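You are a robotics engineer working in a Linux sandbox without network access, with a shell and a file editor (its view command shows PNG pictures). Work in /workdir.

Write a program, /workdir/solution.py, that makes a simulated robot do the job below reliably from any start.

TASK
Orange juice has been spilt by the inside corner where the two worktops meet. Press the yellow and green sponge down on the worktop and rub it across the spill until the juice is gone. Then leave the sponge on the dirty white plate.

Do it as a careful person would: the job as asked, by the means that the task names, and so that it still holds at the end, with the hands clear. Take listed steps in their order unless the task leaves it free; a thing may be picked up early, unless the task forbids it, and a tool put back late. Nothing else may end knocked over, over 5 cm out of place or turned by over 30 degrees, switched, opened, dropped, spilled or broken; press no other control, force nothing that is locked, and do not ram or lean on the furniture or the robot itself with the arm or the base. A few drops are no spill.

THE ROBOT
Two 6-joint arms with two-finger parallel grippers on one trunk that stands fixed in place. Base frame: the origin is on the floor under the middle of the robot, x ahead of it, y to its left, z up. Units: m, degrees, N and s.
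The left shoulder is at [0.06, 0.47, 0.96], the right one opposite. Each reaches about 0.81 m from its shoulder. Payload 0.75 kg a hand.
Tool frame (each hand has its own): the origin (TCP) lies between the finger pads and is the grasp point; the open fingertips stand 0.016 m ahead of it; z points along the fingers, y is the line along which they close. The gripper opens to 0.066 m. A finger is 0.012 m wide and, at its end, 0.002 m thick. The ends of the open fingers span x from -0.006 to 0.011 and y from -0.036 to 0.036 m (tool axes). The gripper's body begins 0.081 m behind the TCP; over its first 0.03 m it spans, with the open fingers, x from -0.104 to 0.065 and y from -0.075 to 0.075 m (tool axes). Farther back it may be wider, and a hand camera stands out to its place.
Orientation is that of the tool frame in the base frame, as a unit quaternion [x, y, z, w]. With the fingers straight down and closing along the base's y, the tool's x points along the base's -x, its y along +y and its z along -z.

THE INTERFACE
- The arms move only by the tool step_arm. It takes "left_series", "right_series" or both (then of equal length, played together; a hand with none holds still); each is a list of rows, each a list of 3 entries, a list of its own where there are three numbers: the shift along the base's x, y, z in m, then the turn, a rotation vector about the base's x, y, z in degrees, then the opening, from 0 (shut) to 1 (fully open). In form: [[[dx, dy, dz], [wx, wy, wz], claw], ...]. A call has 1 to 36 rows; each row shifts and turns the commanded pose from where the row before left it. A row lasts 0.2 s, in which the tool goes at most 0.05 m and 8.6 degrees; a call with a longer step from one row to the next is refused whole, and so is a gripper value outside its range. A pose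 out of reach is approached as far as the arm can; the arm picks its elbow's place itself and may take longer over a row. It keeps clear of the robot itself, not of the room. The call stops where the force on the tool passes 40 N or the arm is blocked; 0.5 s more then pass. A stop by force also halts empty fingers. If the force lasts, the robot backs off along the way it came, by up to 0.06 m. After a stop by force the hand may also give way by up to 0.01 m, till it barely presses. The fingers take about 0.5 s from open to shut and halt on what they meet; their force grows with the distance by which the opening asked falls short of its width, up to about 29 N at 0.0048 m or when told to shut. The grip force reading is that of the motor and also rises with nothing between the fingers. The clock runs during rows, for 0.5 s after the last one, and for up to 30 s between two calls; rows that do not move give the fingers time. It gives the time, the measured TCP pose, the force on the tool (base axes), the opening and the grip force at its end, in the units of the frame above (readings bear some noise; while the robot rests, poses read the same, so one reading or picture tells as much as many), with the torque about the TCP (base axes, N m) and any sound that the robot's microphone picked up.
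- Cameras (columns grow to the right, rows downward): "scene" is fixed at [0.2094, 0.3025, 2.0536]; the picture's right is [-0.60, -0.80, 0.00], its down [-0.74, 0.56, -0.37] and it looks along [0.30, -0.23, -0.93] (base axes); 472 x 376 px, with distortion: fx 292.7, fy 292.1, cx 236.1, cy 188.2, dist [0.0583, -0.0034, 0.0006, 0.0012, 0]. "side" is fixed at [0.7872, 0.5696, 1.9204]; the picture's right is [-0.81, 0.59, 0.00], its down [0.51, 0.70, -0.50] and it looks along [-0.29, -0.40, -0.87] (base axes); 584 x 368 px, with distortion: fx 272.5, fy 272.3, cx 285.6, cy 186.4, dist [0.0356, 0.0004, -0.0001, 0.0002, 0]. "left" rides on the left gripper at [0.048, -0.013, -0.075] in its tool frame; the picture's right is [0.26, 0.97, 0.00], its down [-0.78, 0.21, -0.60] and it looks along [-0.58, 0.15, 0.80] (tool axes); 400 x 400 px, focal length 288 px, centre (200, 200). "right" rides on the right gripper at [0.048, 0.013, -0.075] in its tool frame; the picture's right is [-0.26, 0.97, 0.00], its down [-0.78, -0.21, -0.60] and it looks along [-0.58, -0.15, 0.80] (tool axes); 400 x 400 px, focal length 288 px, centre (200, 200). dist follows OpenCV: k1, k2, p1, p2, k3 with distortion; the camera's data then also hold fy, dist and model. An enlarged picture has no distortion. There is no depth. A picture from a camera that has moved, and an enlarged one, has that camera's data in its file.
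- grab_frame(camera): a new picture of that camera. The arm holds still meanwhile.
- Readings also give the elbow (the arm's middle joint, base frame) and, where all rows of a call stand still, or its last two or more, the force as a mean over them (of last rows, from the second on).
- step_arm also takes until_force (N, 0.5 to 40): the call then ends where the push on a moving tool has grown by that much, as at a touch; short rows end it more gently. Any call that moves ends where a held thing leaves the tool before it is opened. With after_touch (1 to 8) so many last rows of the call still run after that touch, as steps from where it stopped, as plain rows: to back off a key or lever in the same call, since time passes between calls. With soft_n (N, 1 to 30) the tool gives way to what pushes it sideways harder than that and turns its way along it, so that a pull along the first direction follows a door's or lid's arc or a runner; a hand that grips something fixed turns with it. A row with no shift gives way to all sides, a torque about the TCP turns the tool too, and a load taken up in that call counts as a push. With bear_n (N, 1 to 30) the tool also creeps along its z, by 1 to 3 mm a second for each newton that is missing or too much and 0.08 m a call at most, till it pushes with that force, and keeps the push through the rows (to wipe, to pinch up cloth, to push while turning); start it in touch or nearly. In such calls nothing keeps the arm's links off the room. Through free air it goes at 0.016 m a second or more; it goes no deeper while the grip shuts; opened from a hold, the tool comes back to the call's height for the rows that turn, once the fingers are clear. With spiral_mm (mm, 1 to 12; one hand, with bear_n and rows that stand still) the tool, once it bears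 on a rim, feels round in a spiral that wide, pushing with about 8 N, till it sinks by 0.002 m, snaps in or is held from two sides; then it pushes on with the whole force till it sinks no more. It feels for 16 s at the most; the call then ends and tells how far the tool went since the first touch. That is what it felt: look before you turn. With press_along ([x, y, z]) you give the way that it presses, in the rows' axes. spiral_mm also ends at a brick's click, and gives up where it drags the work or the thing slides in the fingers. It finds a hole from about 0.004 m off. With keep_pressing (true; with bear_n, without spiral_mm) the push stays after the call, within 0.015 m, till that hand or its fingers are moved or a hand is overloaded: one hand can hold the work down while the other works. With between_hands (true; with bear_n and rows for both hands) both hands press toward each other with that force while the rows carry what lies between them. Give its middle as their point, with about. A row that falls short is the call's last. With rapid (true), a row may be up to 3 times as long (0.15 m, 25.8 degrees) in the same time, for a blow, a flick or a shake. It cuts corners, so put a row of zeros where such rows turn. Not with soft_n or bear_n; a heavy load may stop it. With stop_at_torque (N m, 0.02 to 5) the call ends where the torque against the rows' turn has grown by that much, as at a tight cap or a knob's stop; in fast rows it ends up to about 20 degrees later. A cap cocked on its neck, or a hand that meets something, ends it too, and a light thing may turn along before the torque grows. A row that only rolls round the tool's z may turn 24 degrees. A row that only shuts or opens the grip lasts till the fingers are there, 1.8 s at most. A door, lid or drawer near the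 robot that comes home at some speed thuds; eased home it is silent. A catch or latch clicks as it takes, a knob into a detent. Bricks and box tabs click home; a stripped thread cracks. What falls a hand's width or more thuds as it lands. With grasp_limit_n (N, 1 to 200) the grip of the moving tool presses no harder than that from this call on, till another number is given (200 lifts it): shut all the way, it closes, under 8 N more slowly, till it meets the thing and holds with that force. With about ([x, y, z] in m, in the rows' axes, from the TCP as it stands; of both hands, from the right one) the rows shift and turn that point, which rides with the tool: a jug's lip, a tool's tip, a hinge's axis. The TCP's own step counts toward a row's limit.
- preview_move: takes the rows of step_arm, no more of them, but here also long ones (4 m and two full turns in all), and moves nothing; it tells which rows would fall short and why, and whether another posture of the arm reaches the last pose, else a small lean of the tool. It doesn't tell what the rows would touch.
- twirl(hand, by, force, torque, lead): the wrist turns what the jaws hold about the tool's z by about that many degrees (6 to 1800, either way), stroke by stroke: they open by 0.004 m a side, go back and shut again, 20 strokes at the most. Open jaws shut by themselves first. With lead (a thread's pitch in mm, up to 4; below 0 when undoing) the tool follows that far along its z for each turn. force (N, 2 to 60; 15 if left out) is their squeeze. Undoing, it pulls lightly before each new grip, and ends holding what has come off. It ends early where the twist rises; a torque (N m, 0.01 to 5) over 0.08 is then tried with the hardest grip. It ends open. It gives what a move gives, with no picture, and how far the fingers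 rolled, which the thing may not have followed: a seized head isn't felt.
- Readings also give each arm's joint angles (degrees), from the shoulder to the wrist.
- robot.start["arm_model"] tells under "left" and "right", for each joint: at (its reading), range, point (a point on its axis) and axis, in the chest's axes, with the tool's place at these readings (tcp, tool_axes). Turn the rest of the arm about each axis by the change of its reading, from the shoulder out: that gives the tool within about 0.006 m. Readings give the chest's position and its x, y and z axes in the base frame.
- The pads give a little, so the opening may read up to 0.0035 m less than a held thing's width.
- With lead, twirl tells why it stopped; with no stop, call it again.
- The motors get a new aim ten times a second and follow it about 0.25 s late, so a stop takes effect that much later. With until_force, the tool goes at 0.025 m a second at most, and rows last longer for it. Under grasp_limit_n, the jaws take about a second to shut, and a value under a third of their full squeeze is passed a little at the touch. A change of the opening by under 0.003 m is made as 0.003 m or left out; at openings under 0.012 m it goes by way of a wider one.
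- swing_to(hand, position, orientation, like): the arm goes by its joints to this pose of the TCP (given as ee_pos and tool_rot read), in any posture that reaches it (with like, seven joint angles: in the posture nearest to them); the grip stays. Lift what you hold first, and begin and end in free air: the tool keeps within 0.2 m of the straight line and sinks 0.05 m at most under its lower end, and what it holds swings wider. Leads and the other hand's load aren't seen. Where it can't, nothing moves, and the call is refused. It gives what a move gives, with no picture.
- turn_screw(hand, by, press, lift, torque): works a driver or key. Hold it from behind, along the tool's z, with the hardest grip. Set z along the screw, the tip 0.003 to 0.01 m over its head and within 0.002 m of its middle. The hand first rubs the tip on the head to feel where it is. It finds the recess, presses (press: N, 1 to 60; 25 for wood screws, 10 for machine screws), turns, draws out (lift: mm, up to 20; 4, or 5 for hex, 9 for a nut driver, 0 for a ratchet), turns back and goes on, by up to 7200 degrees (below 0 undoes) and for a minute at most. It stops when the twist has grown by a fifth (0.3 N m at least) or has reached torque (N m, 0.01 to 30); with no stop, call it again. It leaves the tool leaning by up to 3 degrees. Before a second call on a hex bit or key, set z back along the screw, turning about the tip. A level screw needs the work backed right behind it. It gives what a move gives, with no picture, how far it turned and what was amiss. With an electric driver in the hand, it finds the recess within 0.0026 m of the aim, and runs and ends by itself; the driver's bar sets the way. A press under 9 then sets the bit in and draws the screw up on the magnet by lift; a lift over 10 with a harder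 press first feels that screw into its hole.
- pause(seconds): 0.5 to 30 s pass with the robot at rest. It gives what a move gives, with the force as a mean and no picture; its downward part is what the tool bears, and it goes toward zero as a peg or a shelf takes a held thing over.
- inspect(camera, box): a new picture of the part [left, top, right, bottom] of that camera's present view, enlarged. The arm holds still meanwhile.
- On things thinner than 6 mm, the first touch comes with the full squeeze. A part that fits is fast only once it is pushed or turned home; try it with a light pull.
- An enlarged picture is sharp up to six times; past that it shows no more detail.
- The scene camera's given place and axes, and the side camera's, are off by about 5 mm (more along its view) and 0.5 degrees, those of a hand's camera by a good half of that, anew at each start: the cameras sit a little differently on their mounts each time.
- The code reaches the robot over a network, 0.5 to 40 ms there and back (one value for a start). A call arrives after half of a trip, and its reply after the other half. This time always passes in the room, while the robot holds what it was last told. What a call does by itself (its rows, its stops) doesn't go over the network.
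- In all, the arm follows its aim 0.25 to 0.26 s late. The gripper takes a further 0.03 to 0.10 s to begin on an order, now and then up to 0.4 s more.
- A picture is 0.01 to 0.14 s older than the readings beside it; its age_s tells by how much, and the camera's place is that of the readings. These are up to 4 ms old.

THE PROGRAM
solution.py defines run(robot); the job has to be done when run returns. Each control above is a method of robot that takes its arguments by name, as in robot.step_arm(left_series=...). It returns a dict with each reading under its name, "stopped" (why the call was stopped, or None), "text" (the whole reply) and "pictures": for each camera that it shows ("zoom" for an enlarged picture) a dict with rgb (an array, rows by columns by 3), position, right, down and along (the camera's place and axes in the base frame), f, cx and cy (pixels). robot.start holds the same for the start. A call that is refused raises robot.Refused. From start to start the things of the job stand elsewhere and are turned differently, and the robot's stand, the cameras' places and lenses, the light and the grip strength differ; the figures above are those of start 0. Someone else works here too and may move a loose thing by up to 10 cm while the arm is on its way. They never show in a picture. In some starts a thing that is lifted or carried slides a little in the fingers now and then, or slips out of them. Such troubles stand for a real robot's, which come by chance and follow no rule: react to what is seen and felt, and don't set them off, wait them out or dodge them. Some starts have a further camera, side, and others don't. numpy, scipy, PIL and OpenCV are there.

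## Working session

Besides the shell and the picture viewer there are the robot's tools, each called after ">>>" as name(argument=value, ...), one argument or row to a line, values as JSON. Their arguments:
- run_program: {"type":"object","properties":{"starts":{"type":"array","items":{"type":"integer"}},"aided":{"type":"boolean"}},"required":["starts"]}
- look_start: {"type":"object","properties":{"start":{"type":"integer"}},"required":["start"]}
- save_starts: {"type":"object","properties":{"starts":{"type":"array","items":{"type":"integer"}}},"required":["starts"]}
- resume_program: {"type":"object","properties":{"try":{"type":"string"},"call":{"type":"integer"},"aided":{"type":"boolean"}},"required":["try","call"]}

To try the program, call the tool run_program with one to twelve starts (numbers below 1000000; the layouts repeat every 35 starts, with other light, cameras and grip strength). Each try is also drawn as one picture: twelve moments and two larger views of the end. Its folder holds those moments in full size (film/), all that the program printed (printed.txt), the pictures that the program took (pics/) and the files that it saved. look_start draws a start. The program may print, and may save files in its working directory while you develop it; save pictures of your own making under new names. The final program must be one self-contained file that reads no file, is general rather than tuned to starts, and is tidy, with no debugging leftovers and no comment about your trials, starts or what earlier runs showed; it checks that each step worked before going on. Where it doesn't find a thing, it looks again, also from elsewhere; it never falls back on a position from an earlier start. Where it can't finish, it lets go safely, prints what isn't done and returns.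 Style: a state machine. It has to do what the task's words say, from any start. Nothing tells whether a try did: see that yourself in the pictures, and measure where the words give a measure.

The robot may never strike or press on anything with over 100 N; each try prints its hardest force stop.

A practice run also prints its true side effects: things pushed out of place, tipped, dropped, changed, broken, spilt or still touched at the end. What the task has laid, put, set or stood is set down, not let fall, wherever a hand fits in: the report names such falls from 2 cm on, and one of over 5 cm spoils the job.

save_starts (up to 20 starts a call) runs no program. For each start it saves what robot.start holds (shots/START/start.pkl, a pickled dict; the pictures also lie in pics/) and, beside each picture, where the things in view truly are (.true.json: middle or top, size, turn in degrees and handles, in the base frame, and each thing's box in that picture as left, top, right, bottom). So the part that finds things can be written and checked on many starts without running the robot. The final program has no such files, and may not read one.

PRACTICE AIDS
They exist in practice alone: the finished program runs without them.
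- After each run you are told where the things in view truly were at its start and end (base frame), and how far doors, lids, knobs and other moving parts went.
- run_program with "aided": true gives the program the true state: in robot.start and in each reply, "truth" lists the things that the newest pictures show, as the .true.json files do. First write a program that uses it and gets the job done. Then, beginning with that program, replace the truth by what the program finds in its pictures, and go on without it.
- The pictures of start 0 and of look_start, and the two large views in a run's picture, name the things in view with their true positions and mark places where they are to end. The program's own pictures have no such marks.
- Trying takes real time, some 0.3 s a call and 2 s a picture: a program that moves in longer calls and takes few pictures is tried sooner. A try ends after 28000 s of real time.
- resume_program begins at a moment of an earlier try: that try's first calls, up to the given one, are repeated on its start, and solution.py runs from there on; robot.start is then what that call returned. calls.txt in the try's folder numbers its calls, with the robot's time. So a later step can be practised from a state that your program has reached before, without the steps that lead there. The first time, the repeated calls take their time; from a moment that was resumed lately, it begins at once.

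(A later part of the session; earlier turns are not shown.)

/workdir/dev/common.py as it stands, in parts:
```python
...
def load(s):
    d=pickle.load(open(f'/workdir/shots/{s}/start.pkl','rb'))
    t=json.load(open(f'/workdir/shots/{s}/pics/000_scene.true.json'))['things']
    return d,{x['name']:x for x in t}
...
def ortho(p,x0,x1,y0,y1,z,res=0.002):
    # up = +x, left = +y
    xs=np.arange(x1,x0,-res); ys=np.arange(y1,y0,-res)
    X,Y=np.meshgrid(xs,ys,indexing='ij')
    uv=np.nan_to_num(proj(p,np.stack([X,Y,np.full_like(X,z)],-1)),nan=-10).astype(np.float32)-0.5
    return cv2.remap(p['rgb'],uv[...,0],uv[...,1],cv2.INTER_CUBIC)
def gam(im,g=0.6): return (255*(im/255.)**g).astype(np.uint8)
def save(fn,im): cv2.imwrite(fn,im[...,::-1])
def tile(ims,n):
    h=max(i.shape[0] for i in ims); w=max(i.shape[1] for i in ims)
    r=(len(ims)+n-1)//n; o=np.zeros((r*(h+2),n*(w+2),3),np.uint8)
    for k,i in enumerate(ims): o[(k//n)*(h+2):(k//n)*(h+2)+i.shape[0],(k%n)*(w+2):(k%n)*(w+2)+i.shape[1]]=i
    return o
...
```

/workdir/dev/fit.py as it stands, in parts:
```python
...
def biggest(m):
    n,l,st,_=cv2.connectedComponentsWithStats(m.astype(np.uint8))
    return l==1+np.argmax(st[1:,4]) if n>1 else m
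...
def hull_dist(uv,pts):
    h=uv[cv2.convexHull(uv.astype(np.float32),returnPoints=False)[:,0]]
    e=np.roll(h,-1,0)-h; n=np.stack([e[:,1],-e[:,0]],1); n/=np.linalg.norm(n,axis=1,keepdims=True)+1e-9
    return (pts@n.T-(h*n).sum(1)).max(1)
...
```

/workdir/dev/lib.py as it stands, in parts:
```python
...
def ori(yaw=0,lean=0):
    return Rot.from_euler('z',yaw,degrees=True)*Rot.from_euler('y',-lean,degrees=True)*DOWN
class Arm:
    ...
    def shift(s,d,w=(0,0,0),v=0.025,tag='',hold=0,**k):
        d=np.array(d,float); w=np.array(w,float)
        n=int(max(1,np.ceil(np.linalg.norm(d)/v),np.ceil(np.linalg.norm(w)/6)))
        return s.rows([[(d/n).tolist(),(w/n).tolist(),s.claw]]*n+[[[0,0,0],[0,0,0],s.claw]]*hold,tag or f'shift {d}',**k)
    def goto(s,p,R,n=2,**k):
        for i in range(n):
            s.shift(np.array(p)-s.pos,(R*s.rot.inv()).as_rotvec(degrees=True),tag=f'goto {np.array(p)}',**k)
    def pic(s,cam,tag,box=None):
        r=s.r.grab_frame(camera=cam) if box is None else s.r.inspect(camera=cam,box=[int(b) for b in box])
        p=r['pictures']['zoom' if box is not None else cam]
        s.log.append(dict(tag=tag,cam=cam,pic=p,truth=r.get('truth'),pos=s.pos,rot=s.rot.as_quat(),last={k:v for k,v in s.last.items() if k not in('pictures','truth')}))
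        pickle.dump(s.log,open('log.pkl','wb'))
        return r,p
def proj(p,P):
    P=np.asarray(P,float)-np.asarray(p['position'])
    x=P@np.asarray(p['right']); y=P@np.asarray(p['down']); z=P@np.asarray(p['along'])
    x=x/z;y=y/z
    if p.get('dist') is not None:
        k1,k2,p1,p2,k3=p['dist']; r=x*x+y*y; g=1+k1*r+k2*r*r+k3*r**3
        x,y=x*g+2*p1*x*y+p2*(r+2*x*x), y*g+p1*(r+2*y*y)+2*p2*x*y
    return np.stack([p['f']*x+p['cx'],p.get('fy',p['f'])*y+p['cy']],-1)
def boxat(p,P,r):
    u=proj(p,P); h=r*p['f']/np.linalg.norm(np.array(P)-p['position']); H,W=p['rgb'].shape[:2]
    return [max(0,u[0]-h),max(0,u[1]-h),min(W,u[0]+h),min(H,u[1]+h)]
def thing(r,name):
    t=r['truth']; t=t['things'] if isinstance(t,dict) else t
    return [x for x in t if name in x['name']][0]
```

View /workdir/dev/a.png

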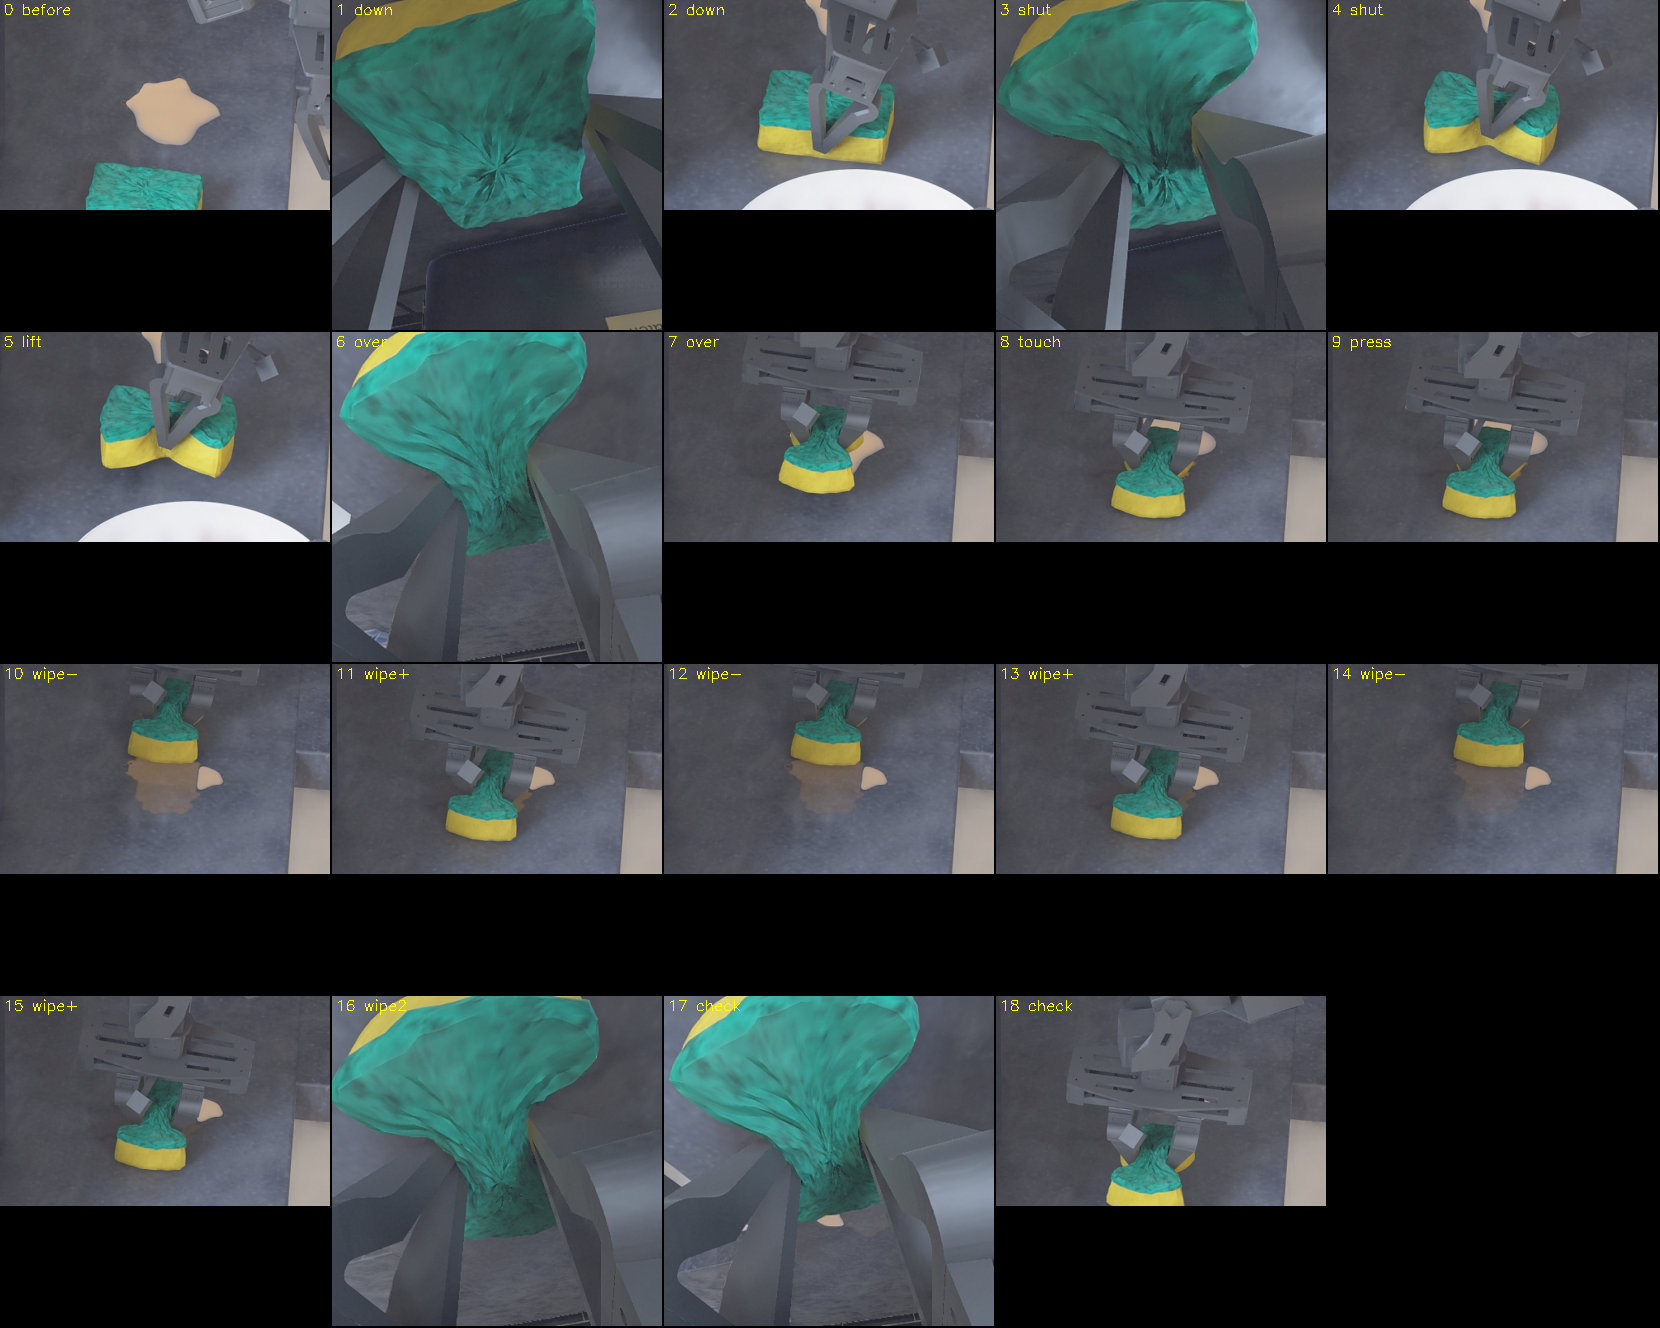

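```bash
cd /workdir/dev; cat > f1.py <<'E'
from common import *
L=pickle.load(open('../runs/005_start2/log.pkl','rb'))
L2=pickle.load(open('../runs/004_start2/log.pkl','rb'))
ims=[]
for e in [L[0],L[10],L[12],L[14],L2[13],L2[17]]:
    o=ortho(e['pic'],0.38,0.55,-0.65,-0.48,0.9,0.0006)
    c=o[130:160,110:140].reshape(-1,3).mean(0); b=o[130:160,20:40].reshape(-1,3).mean(0); b2=o[20:40,110:140].reshape(-1,3).mean(0)
    print(e['tag'],c.round(1),b.round(1),b2.round(1))
    f=cv2.GaussianBlur(o.astype(np.float32),(0,0),2); d=(f[...,0]-f[...,2])/(f[...,0]+f[...,2]+4)
    ims+= [gam(o),np.repeat(np.clip((d+0.2)*600,0,255).astype(np.uint8)[...,None],3,2)]
save('a.png',tile(ims[::2]+ims[1::2],6))
E
python3 f1.py
```

```text
before [174.8 136.6 102.5] [35.5 76.3 75.4] [42.  42.  48.2]
wipe- [68.8 58.3 55.3] [45.9 50.  63.9] [37.8 37.7 43.7]
wipe- [60.1 53.8 55.4] [45.8 49.9 63.7] [37.8 37.8 43.6]
wipe- [55.  51.5 55.7] [45.7 49.9 63.9] [37.7 37.7 43.6]
wipe1 [64.  52.1 46.5] [38.9 41.9 53.7] [32.5 32.4 37.7]
check [51.6 45.6 47.5] [41.1 44.  55.4] [32.6 32.5 38.1]
```

View /workdir/dev/a.png

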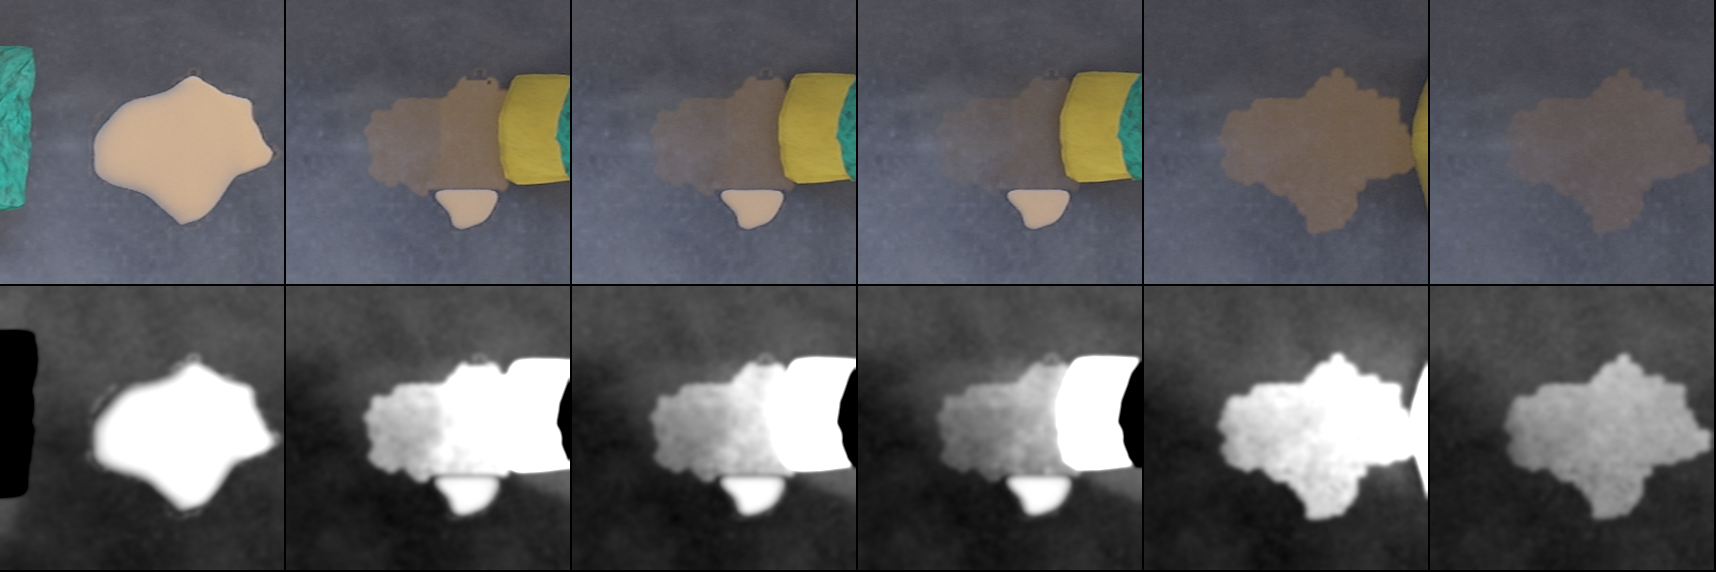

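```bash
cd /workdir; cat > dev/e4.py <<'E'
def run(robot):
    a=Arm(robot); st=robot.start; a.show=lambda t:None
    c=np.array(thing(st,'sponge')['centre']); pl=np.array(thing(st,'plate')['centre'])
    R=ori(0,18)
    a.goto([pl[0]-0.06,pl[1],1.01],ori(0,0),n=1); r,_=a.pic('right','plate')
    a.goto([0.20,-0.68,1.12],ori(-30,0),n=1); 
    r,p=a.pic('scene','park'); c=np.array(thing(r,'sponge')['centre'])
    a.pic('scene','zoom',boxat(p,c+[0,-0.07,0],0.16))
    a.goto([c[0]-0.13,c[1],1.06],ori(0,0),n=1); r,_=a.pic('right','hi'); c=np.array(thing(r,'sponge')['centre'])
    a.goto([c[0]-0.07,c[1],1.00],R,n=1); a.pic('right','mid')
    a.goto([c[0]-0.03,c[1],0.975],R,n=1); a.pic('right','low')
    a.goto([c[0]-0.005,c[1],0.962],R,n=1); a.pic('right','lowest')
    a.shift([0,0,0.05])
E
cat dev/lib.py dev/e4.py > solution.py
```

```text
(no output)
```

>>> run_program(
  starts=[0,1,3,5,6,7,15,22,25,27,29,34],
  aided=true,
)

```text
start 0: the program ran to its end; ended at 14 s after 14 calls; force stops 0; side effects: none; picture: runs/006_start0/film.png
truly, at the start (base frame, m): scouring sponge middle [0.47, -0.41, 0.916]; side plate middle [0.421, -0.216, 0.91], turned -93.0 degrees; dish rack middle [0.654, 0.132, 0.943], turned -90.0 degrees
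truly, at the end (base frame, m): scouring sponge middle [0.47, -0.41, 0.916]; side plate middle [0.421, -0.216, 0.91], turned -93.0 degrees; toaster middle [0.682, -0.395, 0.993], turned -90.0 degrees; toaster lever middle [0.682, -0.446, 1.011], slid to -0.0 (shut 0.0, open 0.056); toaster cord middle [0.771, -0.634, 0.91]; dish rack middle [0.654, 0.132, 0.943], turned -90.0 degrees
truly, parts that move: toaster lever slides from 0 (shut) to 56 (open) mm: -0 at the start, -0 to -0 on the way, -0 at the end

start 1: the program ran to its end; ended at 14 s after 14 calls; force stops 0; side effects: none; picture: runs/006_start1/film.png
truly, at the start (base frame, m): scouring sponge middle [0.37, -0.41, 0.916]; side plate middle [0.335, -0.193, 0.91], turned -3.0 degrees; toaster middle [0.582, -0.395, 0.993], turned -90.0 degrees; toaster lever middle [0.582, -0.447, 1.011], slid to -0.0 (shut 0.0, open 0.056); dish rack middle [0.554, 0.131, 0.943], turned -90.0 degrees; browning dial middle [0.582, -0.539, 0.945], turned to 60.0 degrees (shut 0.0, open 240.0); waste knob middle [0.349, 0.451, 0.91], turned to 70.0 degrees (shut 0.0, open 70.0)
truly, at the end (base frame, m): scouring sponge middle [0.37, -0.41, 0.916]; side plate middle [0.335, -0.193, 0.91], turned -3.0 degrees; toaster middle [0.582, -0.395, 0.993], turned -90.0 degrees; toaster lever middle [0.582, -0.447, 1.011], slid to -0.0 (shut 0.0, open 0.056); browning dial middle [0.582, -0.539, 0.945], turned to 60.0 degrees (shut 0.0, open 240.0); dish rack middle [0.554, 0.131, 0.943], turned -90.0 degrees; toaster cord middle [0.671, -0.634, 0.91]; waste knob middle [0.349, 0.451, 0.91], turned to 70.0 degrees (shut 0.0, open 70.0)
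truly, parts that move: toaster lever slides from 0 (shut) to 56 (open) mm: -0 at the start, -0 to -0 on the way, -0 at the end; browning dial turns from 0 (shut) to 240 (open) degrees: 60 at the start, 60 to 60 on the way, 60 at the end; waste knob turns from 0 (shut) to 70 (open) degrees: 70 at the start, 70 to 70 on the way, 70 at the end

start 3: the program ran to its end; ended at 13 s after 14 calls; force stops 0; side effects: none; picture: runs/006_start3/film.png
truly, at the start (base frame, m): scouring sponge middle [0.42, -0.46, 0.916]; side plate middle [0.393, -0.22, 0.91], turned 102.0 degrees; toaster middle [0.632, -0.445, 0.993], turned -90.0 degrees; toaster lever middle [0.632, -0.497, 1.011], slid to -0.0 (shut 0.0, open 0.056); dish rack middle [0.604, 0.081, 0.943], turned -90.0 degrees; waste knob middle [0.399, 0.401, 0.91], turned to 70.0 degrees (shut 0.0, open 70.0)
truly, at the end (base frame, m): scouring sponge middle [0.42, -0.46, 0.916]; side plate middle [0.393, -0.22, 0.91], turned 102.0 degrees; toaster middle [0.632, -0.445, 0.993], turned -90.0 degrees; toaster lever middle [0.632, -0.497, 1.011], slid to -0.0 (shut 0.0, open 0.056); dish rack middle [0.604, 0.081, 0.943], turned -90.0 degrees; toaster cord middle [0.721, -0.684, 0.91]; waste knob middle [0.399, 0.401, 0.91], turned to 70.0 degrees (shut 0.0, open 70.0)
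truly, parts that move: toaster lever slides from 0 (shut) to 56 (open) mm: -0 at the start, -0 to -0 on the way, -0 at the end; waste knob turns from 0 (shut) to 70 (open) degrees: 70 at the start, 70 to 70 on the way, 70 at the end

start 5: the program ran to its end; ended at 13 s after 14 calls; force stops 0; side effects: none; picture: runs/006_start5/film.png
truly, at the start (base frame, m): scouring sponge middle [0.42, -0.41, 0.916]; side plate middle [0.394, -0.257, 0.91], turned -168.0 degrees; toaster middle [0.632, -0.395, 0.993], turned -90.0 degrees; dish rack middle [0.604, 0.132, 0.943], turned -90.0 degrees; toaster lever middle [0.632, -0.446, 1.011], slid to -0.0 (shut 0.0, open 0.056); browning dial middle [0.632, -0.539, 0.945], turned to 60.0 degrees (shut 0.0, open 240.0)
truly, at the end (base frame, m): scouring sponge middle [0.42, -0.41, 0.916]; side plate middle [0.394, -0.257, 0.91], turned -168.0 degrees; toaster middle [0.632, -0.395, 0.993], turned -90.0 degrees; toaster lever middle [0.632, -0.446, 1.011], slid to -0.0 (shut 0.0, open 0.056); browning dial middle [0.632, -0.539, 0.945], turned to 60.0 degrees (shut 0.0, open 240.0); dish rack middle [0.604, 0.132, 0.943], turned -90.0 degrees; toaster cord middle [0.721, -0.634, 0.91]
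truly, parts that move: toaster lever slides from 0 (shut) to 56 (open) mm: -0 at the start, -0 to -0 on the way, -0 at the end; browning dial turns from 0 (shut) to 240 (open) degrees: 60 at the start, 60 to 60 on the way, 60 at the end

start 6: the program ran to its end; ended at 14 s after 14 calls; force stops 0; side effects: none; picture: runs/006_start6/film.png
truly, at the start (base frame, m): scouring sponge middle [0.37, -0.41, 0.916]; side plate middle [0.328, -0.189, 0.91], turned -81.0 degrees; dish rack middle [0.554, 0.131, 0.943], turned -90.0 degrees; toaster middle [0.582, -0.395, 0.993], turned -90.0 degrees; toaster lever middle [0.582, -0.447, 1.011], slid to -0.0 (shut 0.0, open 0.056); waste knob middle [0.349, 0.451, 0.91], turned to 70.0 degrees (shut 0.0, open 70.0)
truly, at the end (base frame, m): scouring sponge middle [0.37, -0.41, 0.916]; side plate middle [0.328, -0.189, 0.91], turned -81.0 degrees; toaster middle [0.582, -0.395, 0.993], turned -90.0 degrees; toaster lever middle [0.582, -0.447, 1.011], slid to -0.0 (shut 0.0, open 0.056); browning dial middle [0.582, -0.539, 0.945], turned to 60.0 degrees (shut 0.0, open 240.0); dish rack middle [0.554, 0.131, 0.943], turned -90.0 degrees; toaster cord middle [0.671, -0.634, 0.91]; waste knob middle [0.349, 0.451, 0.91], turned to 70.0 degrees (shut 0.0, open 70.0)
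truly, parts that move: toaster lever slides from 0 (shut) to 56 (open) mm: -0 at the start, -0 to -0 on the way, -0 at the end; waste knob turns from 0 (shut) to 70 (open) degrees: 70 at the start, 70 to 70 on the way, 70 at the end; browning dial turns from 0 (shut) to 240 (open) degrees: 60 at the start, 60 to 60 on the way, 60 at the end

start 7: the program ran to its end; ended at 14 s after 14 calls; force stops 0; side effects: none; picture: runs/006_start7/film.png
truly, at the start (base frame, m): scouring sponge middle [0.47, -0.41, 0.916]; side plate middle [0.482, -0.239, 0.91], turned 91.0 degrees; toaster middle [0.682, -0.395, 0.993], turned -90.0 degrees; dish rack middle [0.654, 0.131, 0.943], turned -90.0 degrees; toaster lever middle [0.682, -0.447, 1.011], slid to -0.0 (shut 0.0, open 0.056); waste knob middle [0.449, 0.451, 0.91], turned to 70.0 degrees (shut 0.0, open 70.0)
truly, at the end (base frame, m): scouring sponge middle [0.47, -0.41, 0.916]; side plate middle [0.482, -0.239, 0.91], turned 91.0 degrees; toaster middle [0.682, -0.395, 0.993], turned -90.0 degrees; toaster lever middle [0.682, -0.447, 1.011], slid to -0.0 (shut 0.0, open 0.056); toaster cord middle [0.771, -0.634, 0.91]; dish rack middle [0.654, 0.131, 0.943], turned -90.0 degrees; waste knob middle [0.449, 0.451, 0.91], turned to 70.0 degrees (shut 0.0, open 70.0)
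truly, parts that move: toaster lever slides from 0 (shut) to 56 (open) mm: -0 at the start, -0 to -0 on the way, -0 at the end; waste knob turns from 0 (shut) to 70 (open) degrees: 70 at the start, 70 to 70 on the way, 70 at the end

start 15: the program ran to its end; ended at 14 s after 14 calls; force stops 0; side effects: none; picture: runs/006_start15/film.png
truly, at the start (base frame, m): scouring sponge middle [0.37, -0.41, 0.916]; side plate middle [0.343, -0.165, 0.91], turned 72.0 degrees; dish rack middle [0.554, 0.132, 0.943], turned -90.0 degrees; toaster middle [0.582, -0.395, 0.993], turned -90.0 degrees; toaster lever middle [0.582, -0.446, 1.011], slid to -0.0 (shut 0.0, open 0.056); waste knob middle [0.349, 0.451, 0.91], turned to 70.0 degrees (shut 0.0, open 70.0)
truly, at the end (base frame, m): scouring sponge middle [0.37, -0.41, 0.916]; side plate middle [0.343, -0.165, 0.91], turned 72.0 degrees; toaster middle [0.582, -0.395, 0.993], turned -90.0 degrees; toaster lever middle [0.582, -0.446, 1.011], slid to -0.0 (shut 0.0, open 0.056); dish rack middle [0.554, 0.132, 0.943], turned -90.0 degrees; toaster cord middle [0.671, -0.634, 0.91]; waste knob middle [0.349, 0.451, 0.91], turned to 70.0 degrees (shut 0.0, open 70.0)
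truly, parts that move: toaster lever slides from 0 (shut) to 56 (open) mm: -0 at the start, -0 to -0 on the way, -0 at the end; waste knob turns from 0 (shut) to 70 (open) degrees: 70 at the start, 70 to 70 on the way, 70 at the end

start 22: the program ran to its end; ended at 13 s after 14 calls; force stops 0; side effects: none; picture: runs/006_start22/film.png
truly, at the start (base frame, m): scouring sponge middle [0.42, -0.46, 0.916]; side plate middle [0.397, -0.281, 0.91], turned -177.0 degrees; toaster middle [0.632, -0.445, 0.993], turned -90.0 degrees; toaster lever middle [0.632, -0.497, 1.011], slid to -0.0 (shut 0.0, open 0.056); dish rack middle [0.604, 0.081, 0.943], turned -90.0 degrees; browning dial middle [0.632, -0.589, 0.945], turned to 60.0 degrees (shut 0.0, open 240.0); waste knob middle [0.399, 0.401, 0.91], turned to 70.0 degrees (shut 0.0, open 70.0)
truly, at the end (base frame, m): scouring sponge middle [0.42, -0.46, 0.916]; side plate middle [0.397, -0.281, 0.91], turned -177.0 degrees; toaster middle [0.632, -0.445, 0.993], turned -90.0 degrees; toaster lever middle [0.632, -0.497, 1.011], slid to -0.0 (shut 0.0, open 0.056); browning dial middle [0.632, -0.589, 0.945], turned to 60.0 degrees (shut 0.0, open 240.0); dish rack middle [0.604, 0.081, 0.943], turned -90.0 degrees; toaster cord middle [0.721, -0.684, 0.91]; waste knob middle [0.399, 0.401, 0.91], turned to 70.0 degrees (shut 0.0, open 70.0)
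truly, parts that move: toaster lever slides from 0 (shut) to 56 (open) mm: -0 at the start, -0 to -0 on the way, -0 at the end; browning dial turns from 0 (shut) to 240 (open) degrees: 60 at the start, 60 to 60 on the way, 60 at the end; waste knob turns from 0 (shut) to 70 (open) degrees: 70 at the start, 70 to 70 on the way, 70 at the end

start 25: the program ran to its end; ended at 13 s after 14 calls; force stops 0; side effects: none; picture: runs/006_start25/film.png
truly, at the start (base frame, m): scouring sponge middle [0.47, -0.46, 0.916]; side plate middle [0.457, -0.298, 0.91], turned -4.0 degrees; toaster middle [0.682, -0.445, 0.993], turned -90.0 degrees; toaster lever middle [0.682, -0.497, 1.011], slid to -0.0 (shut 0.0, open 0.056); dish rack middle [0.654, 0.081, 0.943], turned -90.0 degrees; waste knob middle [0.449, 0.401, 0.91], turned to 70.0 degrees (shut 0.0, open 70.0)
truly, at the end (base frame, m): scouring sponge middle [0.47, -0.46, 0.916]; side plate middle [0.457, -0.298, 0.91], turned -4.0 degrees; toaster middle [0.682, -0.445, 0.993], turned -90.0 degrees; toaster lever middle [0.682, -0.497, 1.011], slid to -0.0 (shut 0.0, open 0.056); dish rack middle [0.654, 0.081, 0.943], turned -90.0 degrees; toaster cord middle [0.771, -0.684, 0.91]; waste knob middle [0.449, 0.401, 0.91], turned to 70.0 degrees (shut 0.0, open 70.0)
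truly, parts that move: toaster lever slides from 0 (shut) to 56 (open) mm: -0 at the start, -0 to -0 on the way, -0 at the end; waste knob turns from 0 (shut) to 70 (open) degrees: 70 at the start, 70 to 70 on the way, 70 at the end

start 27: the program ran to its end; ended at 13 s after 14 calls; force stops 0; side effects: none; picture: runs/006_start27/film.png
truly, at the start (base frame, m): scouring sponge middle [0.42, -0.46, 0.916]; side plate middle [0.438, -0.317, 0.91], turned -180.0 degrees; dish rack middle [0.604, 0.081, 0.943], turned -90.0 degrees; waste knob middle [0.399, 0.401, 0.91], turned to 70.0 degrees (shut 0.0, open 70.0)
truly, at the end (base frame, m): scouring sponge middle [0.42, -0.46, 0.916]; side plate middle [0.438, -0.317, 0.91], turned -180.0 degrees; toaster middle [0.632, -0.445, 0.993], turned -90.0 degrees; toaster lever middle [0.632, -0.497, 1.011], slid to -0.0 (shut 0.0, open 0.056); browning dial middle [0.632, -0.589, 0.945], turned to 60.0 degrees (shut 0.0, open 240.0); dish rack middle [0.604, 0.081, 0.943], turned -90.0 degrees; toaster cord middle [0.721, -0.684, 0.91]; waste knob middle [0.399, 0.401, 0.91], turned to 70.0 degrees (shut 0.0, open 70.0)
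truly, parts that move: waste knob turns from 0 (shut) to 70 (open) degrees: 70 at the start, 70 to 70 on the way, 70 at the end; toaster lever slides from 0 (shut) to 56 (open) mm: -0 at the start, -0 to -0 on the way, -0 at the end; browning dial turns from 0 (shut) to 240 (open) degrees: 60 at the start, 60 to 60 on the way, 60 at the end

start 29: the program ran to its end; ended at 14 s after 14 calls; force stops 0; side effects: none; picture: runs/006_start29/film.png
truly, at the start (base frame, m): scouring sponge middle [0.47, -0.41, 0.916]; side plate middle [0.453, -0.178, 0.91], turned -82.0 degrees; dish rack middle [0.654, 0.131, 0.943], turned -90.0 degrees
truly, at the end (base frame, m): scouring sponge middle [0.47, -0.41, 0.916]; side plate middle [0.453, -0.178, 0.91], turned -82.0 degrees; toaster middle [0.682, -0.395, 0.993], turned -90.0 degrees; toaster lever middle [0.682, -0.447, 1.011], slid to -0.0 (shut 0.0, open 0.056); browning dial middle [0.682, -0.539, 0.945], turned to 60.0 degrees (shut 0.0, open 240.0); toaster cord middle [0.771, -0.634, 0.91]; dish rack middle [0.654, 0.131, 0.943], turned -90.0 degrees
truly, parts that move: toaster lever slides from 0 (shut) to 56 (open) mm: -0 at the start, -0 to -0 on the way, -0 at the end; browning dial turns from 0 (shut) to 240 (open) degrees: 60 at the start, 60 to 60 on the way, 60 at the end

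start 34: the program ran to its end; ended at 14 s after 14 calls; force stops 0; side effects: none; picture: runs/006_start34/film.png
truly, at the start (base frame, m): scouring sponge middle [0.47, -0.41, 0.916]; side plate middle [0.451, -0.209, 0.91], turned -122.0 degrees; dish rack middle [0.654, 0.131, 0.943], turned -90.0 degrees; waste knob middle [0.449, 0.451, 0.91], turned to 70.0 degrees (shut 0.0, open 70.0)
truly, at the end (base frame, m): scouring sponge middle [0.47, -0.41, 0.916]; side plate middle [0.451, -0.209, 0.91], turned -122.0 degrees; toaster middle [0.682, -0.395, 0.993], turned -90.0 degrees; toaster lever middle [0.682, -0.447, 1.011], slid to -0.0 (shut 0.0, open 0.056); browning dial middle [0.682, -0.539, 0.945], turned to 60.0 degrees (shut 0.0, open 240.0); toaster cord middle [0.771, -0.634, 0.91]; dish rack middle [0.654, 0.131, 0.943], turned -90.0 degrees; waste knob middle [0.449, 0.451, 0.91], turned to 70.0 degrees (shut 0.0, open 70.0)
truly, parts that move: waste knob turns from 0 (shut) to 70 (open) degrees: 70 at the start, 70 to 70 on the way, 70 at the end; toaster lever slides from 0 (shut) to 56 (open) mm: -0 at the start, -0 to -0 on the way, -0 at the end; browning dial turns from 0 (shut) to 240 (open) degrees: 60 at the start, 60 to 60 on the way, 60 at the end
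```

```bash
cd /workdir/dev; cat > v3.py <<'E'
from common import *
import glob
Ls=[pickle.load(open(f,'rb')) for f in sorted(glob.glob('../runs/006_*/log.pkl'))]
def rs(im,h=240):
    s=h/max(im.shape[:2]); return cv2.resize(im,None,fx=s,fy=s,interpolation=cv2.INTER_AREA)
ims=[]
for i in (0,2,3,6):
    ims+=[gam(rs(L[i]['pic']['rgb'])) for L in Ls[:8]]
ims+=[gam(rs(L[2]['pic']['rgb'])) for L in Ls[8:]]
save('a.png',tile(ims,8))
E
python3 v3.py
```

```text
(no output)
```

View /workdir/dev/a.png

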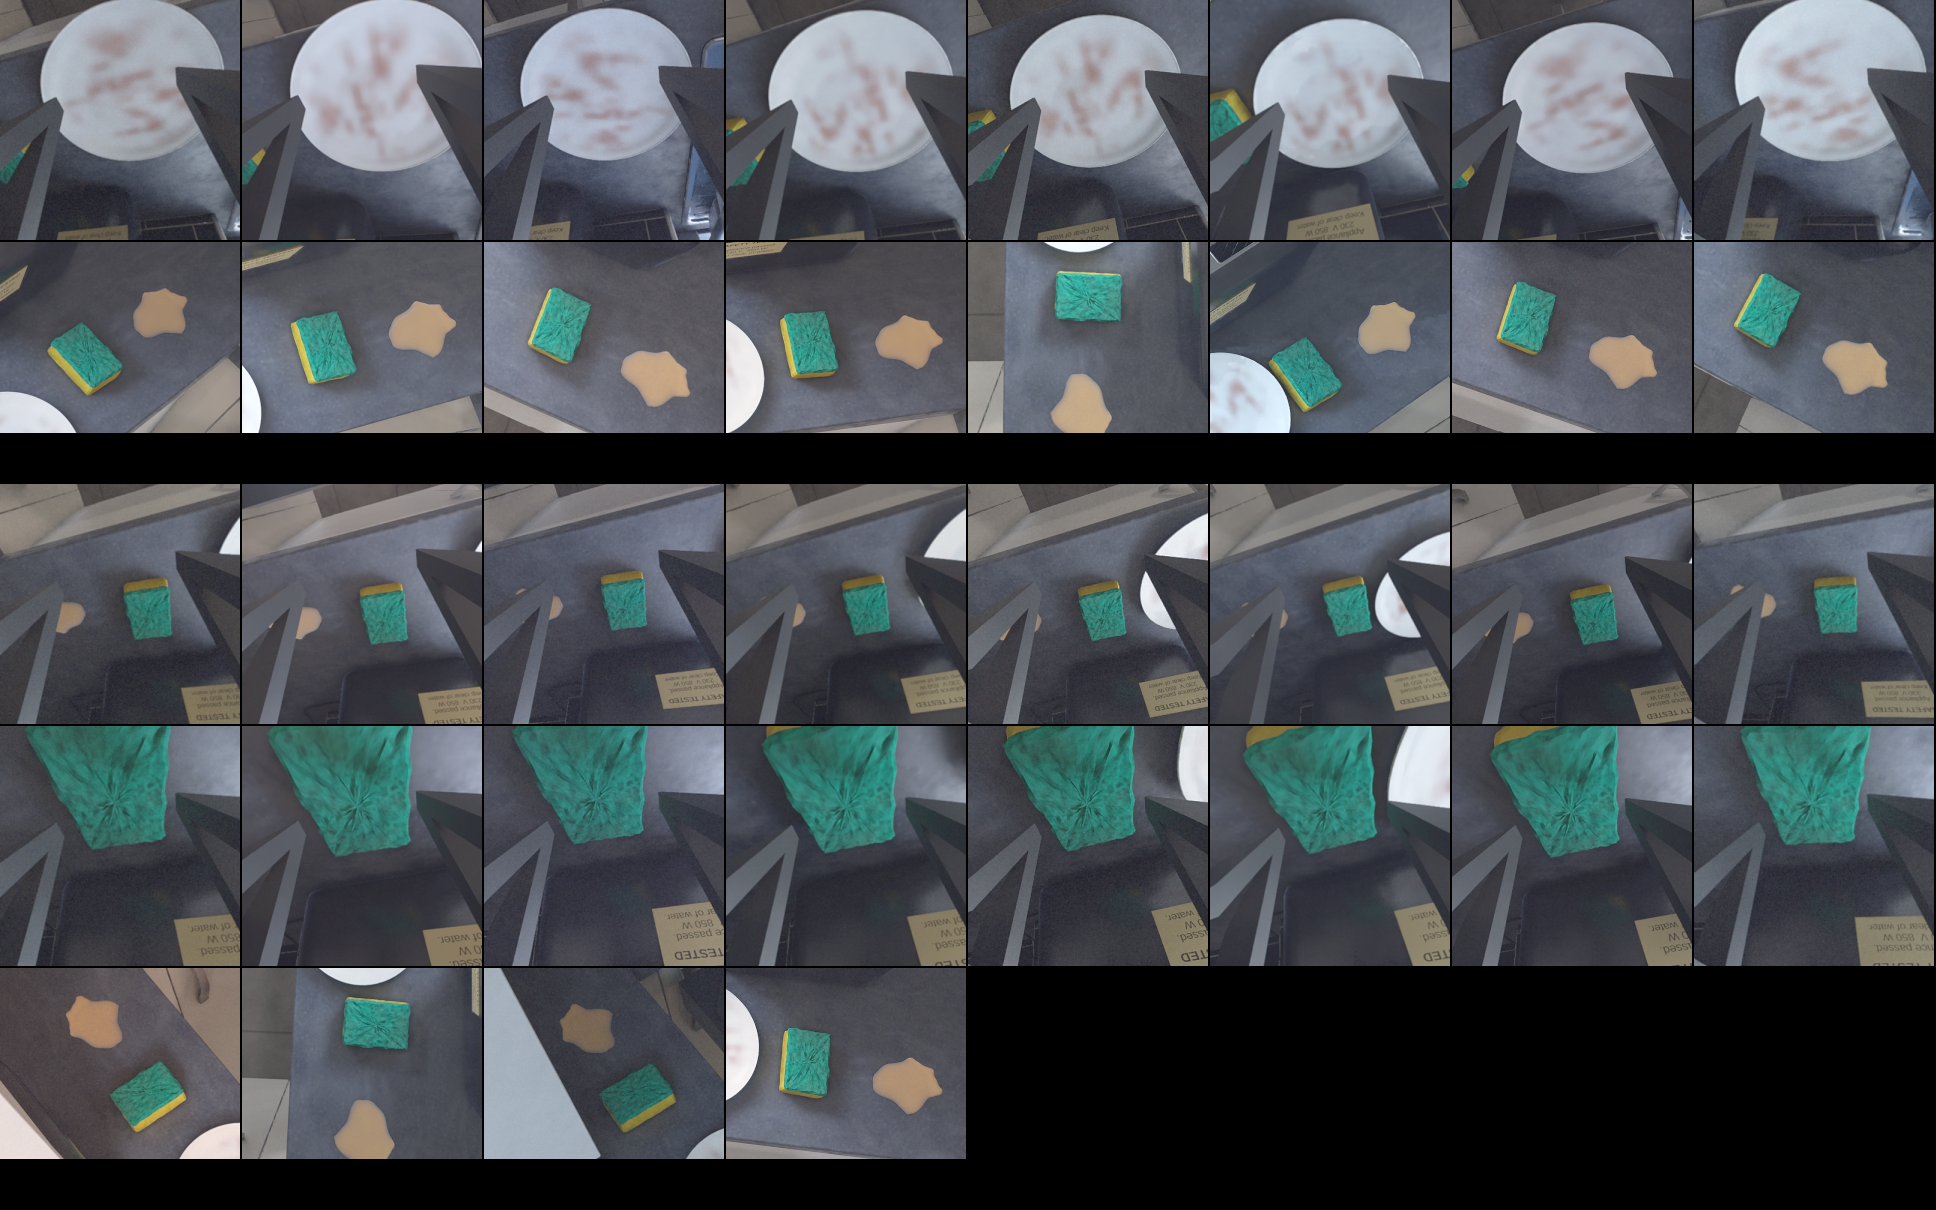

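```bash
cd /workdir/dev; cat > cal.py <<'E'
from fit import *
import glob
Ls=[pickle.load(open(f,'rb')) for f in sorted(glob.glob('../runs/006_*/log.pkl'))]
def toolcam(e):
    R=Rot.from_quat(e['rot']).inv(); p=e['pic']
    return dict(p,position=R.apply(p['position']-e['pos']),right=R.apply(p['right']),down=R.apply(p['down']),along=R.apply(p['along']))
cams=[toolcam(L[0]) for L in Ls]
for k in('position','right','down','along'): print(k,np.mean([c[k] for c in cams],0),np.std([c[k] for c in cams],0))
def finger(g,s):
    x0,x1,yi,yo,X0,X1,Yi,Yo=g/1000
    return np.array([[x,s*y,0.016] for x in(x0,x1) for y in (yi,yo)]+[[x,s*y,-0.004] for x in(X0,X1) for y in (Yi,Yo)])
data=[]
for L,c in zip(Ls,cams):
    g=cv2.GaussianBlur(c['rgb'].astype(np.float32).max(2),(0,0),0.7); t=np.percentile(g,90)*0.62
    m=biggest(g>t); ct=max(cv2.findContours(m.astype(np.uint8),cv2.RETR_EXTERNAL,cv2.CHAIN_APPROX_NONE)[0],key=len)
    hull=cv2.convexHull(ct); pts=ct[:,0]+0.5
    deep=np.array([cv2.pointPolygonTest(hull,tuple(map(float,q)),True) for q in ct[:,0]])>5
    pts=pts[deep]
    data.append([pts[np.linalg.norm(pts-q,axis=1)<45] for q in([108,170],[294,122])])
g0=np.array([-1,8,34,36,-8,14,33,43.])
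def res(x):
    r=[(x[:8]-g0)/5]
    for i,(c,d) in enumerate(zip(cams,data)):
        t=x[8+3*i:11+3*i]; q=dict(c,position=c['position']+t/1000)
        for s,pts in zip((-1,1),d): r.append((hull_dist(proj(q,finger(x[:8],s)),pts)-0.5)*0.3)
        r.append(t/1.5)
    return np.concatenate(r)
r=least_squares(res,np.r_[g0,np.zeros(3*len(Ls))],loss='soft_l1',f_scale=0.5)
print(r.x[:8].round(2),np.sqrt(np.mean(r.fun**2))/0.3); T=r.x[8:].reshape(-1,3); print(T.round(1).T,T.mean(0),T.std(0))
pickle.dump(T,open('mount.pkl','wb'))
ims=[]
for i in range(4):
    c=cams[i]; q=dict(c,position=c['position']+T[i]/1000); im=cv2.resize(gam(c['rgb']),None,fx=3,fy=3)
    for s in(-1,1): cv2.polylines(im,[cv2.convexHull((proj(q,finger(r.x[:8],s))*3-.5).round().astype(np.int32))],True,(255,0,0))
    ims+=[im[400:700,150:450],im[270:570,780:1080]]
save('a.png',tile(ims,4))
E
python3 cal.py
```

```text
position [ 0.0482  0.0128 -0.0747] [0.0003 0.0004 0.0001]
right [-0.2557  0.9667  0.0003] [0.0011 0.0003 0.0011]
down [-0.7759 -0.205  -0.5966] [0.0008 0.0009 0.0009]
along [-0.5767 -0.1528  0.8026] [0.001  0.0012 0.0007]
[-1.79  7.97 32.48 34.47 -8.49  7.61 34.13 56.22] 0.8586935042215021
[[-4.2 -4.6 -1.5  0.8  0.9  4.7  1.8  0.1 -2.2  0.7  2.2 -1.7]
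 [ 0.6  1.8 -0.8 -1.3 -1.7 -1.   1.4  0.9 -0.5 -0.4  2.2  1.4]
 [ 5.9  4.6 -0.9  2.3 -1.2 -0.8 -0.2 -2.4  2.5  2.5  0.3 -0.6]] [-0.2384  0.215   0.9958] [2.5794 1.2784 2.4489]
```

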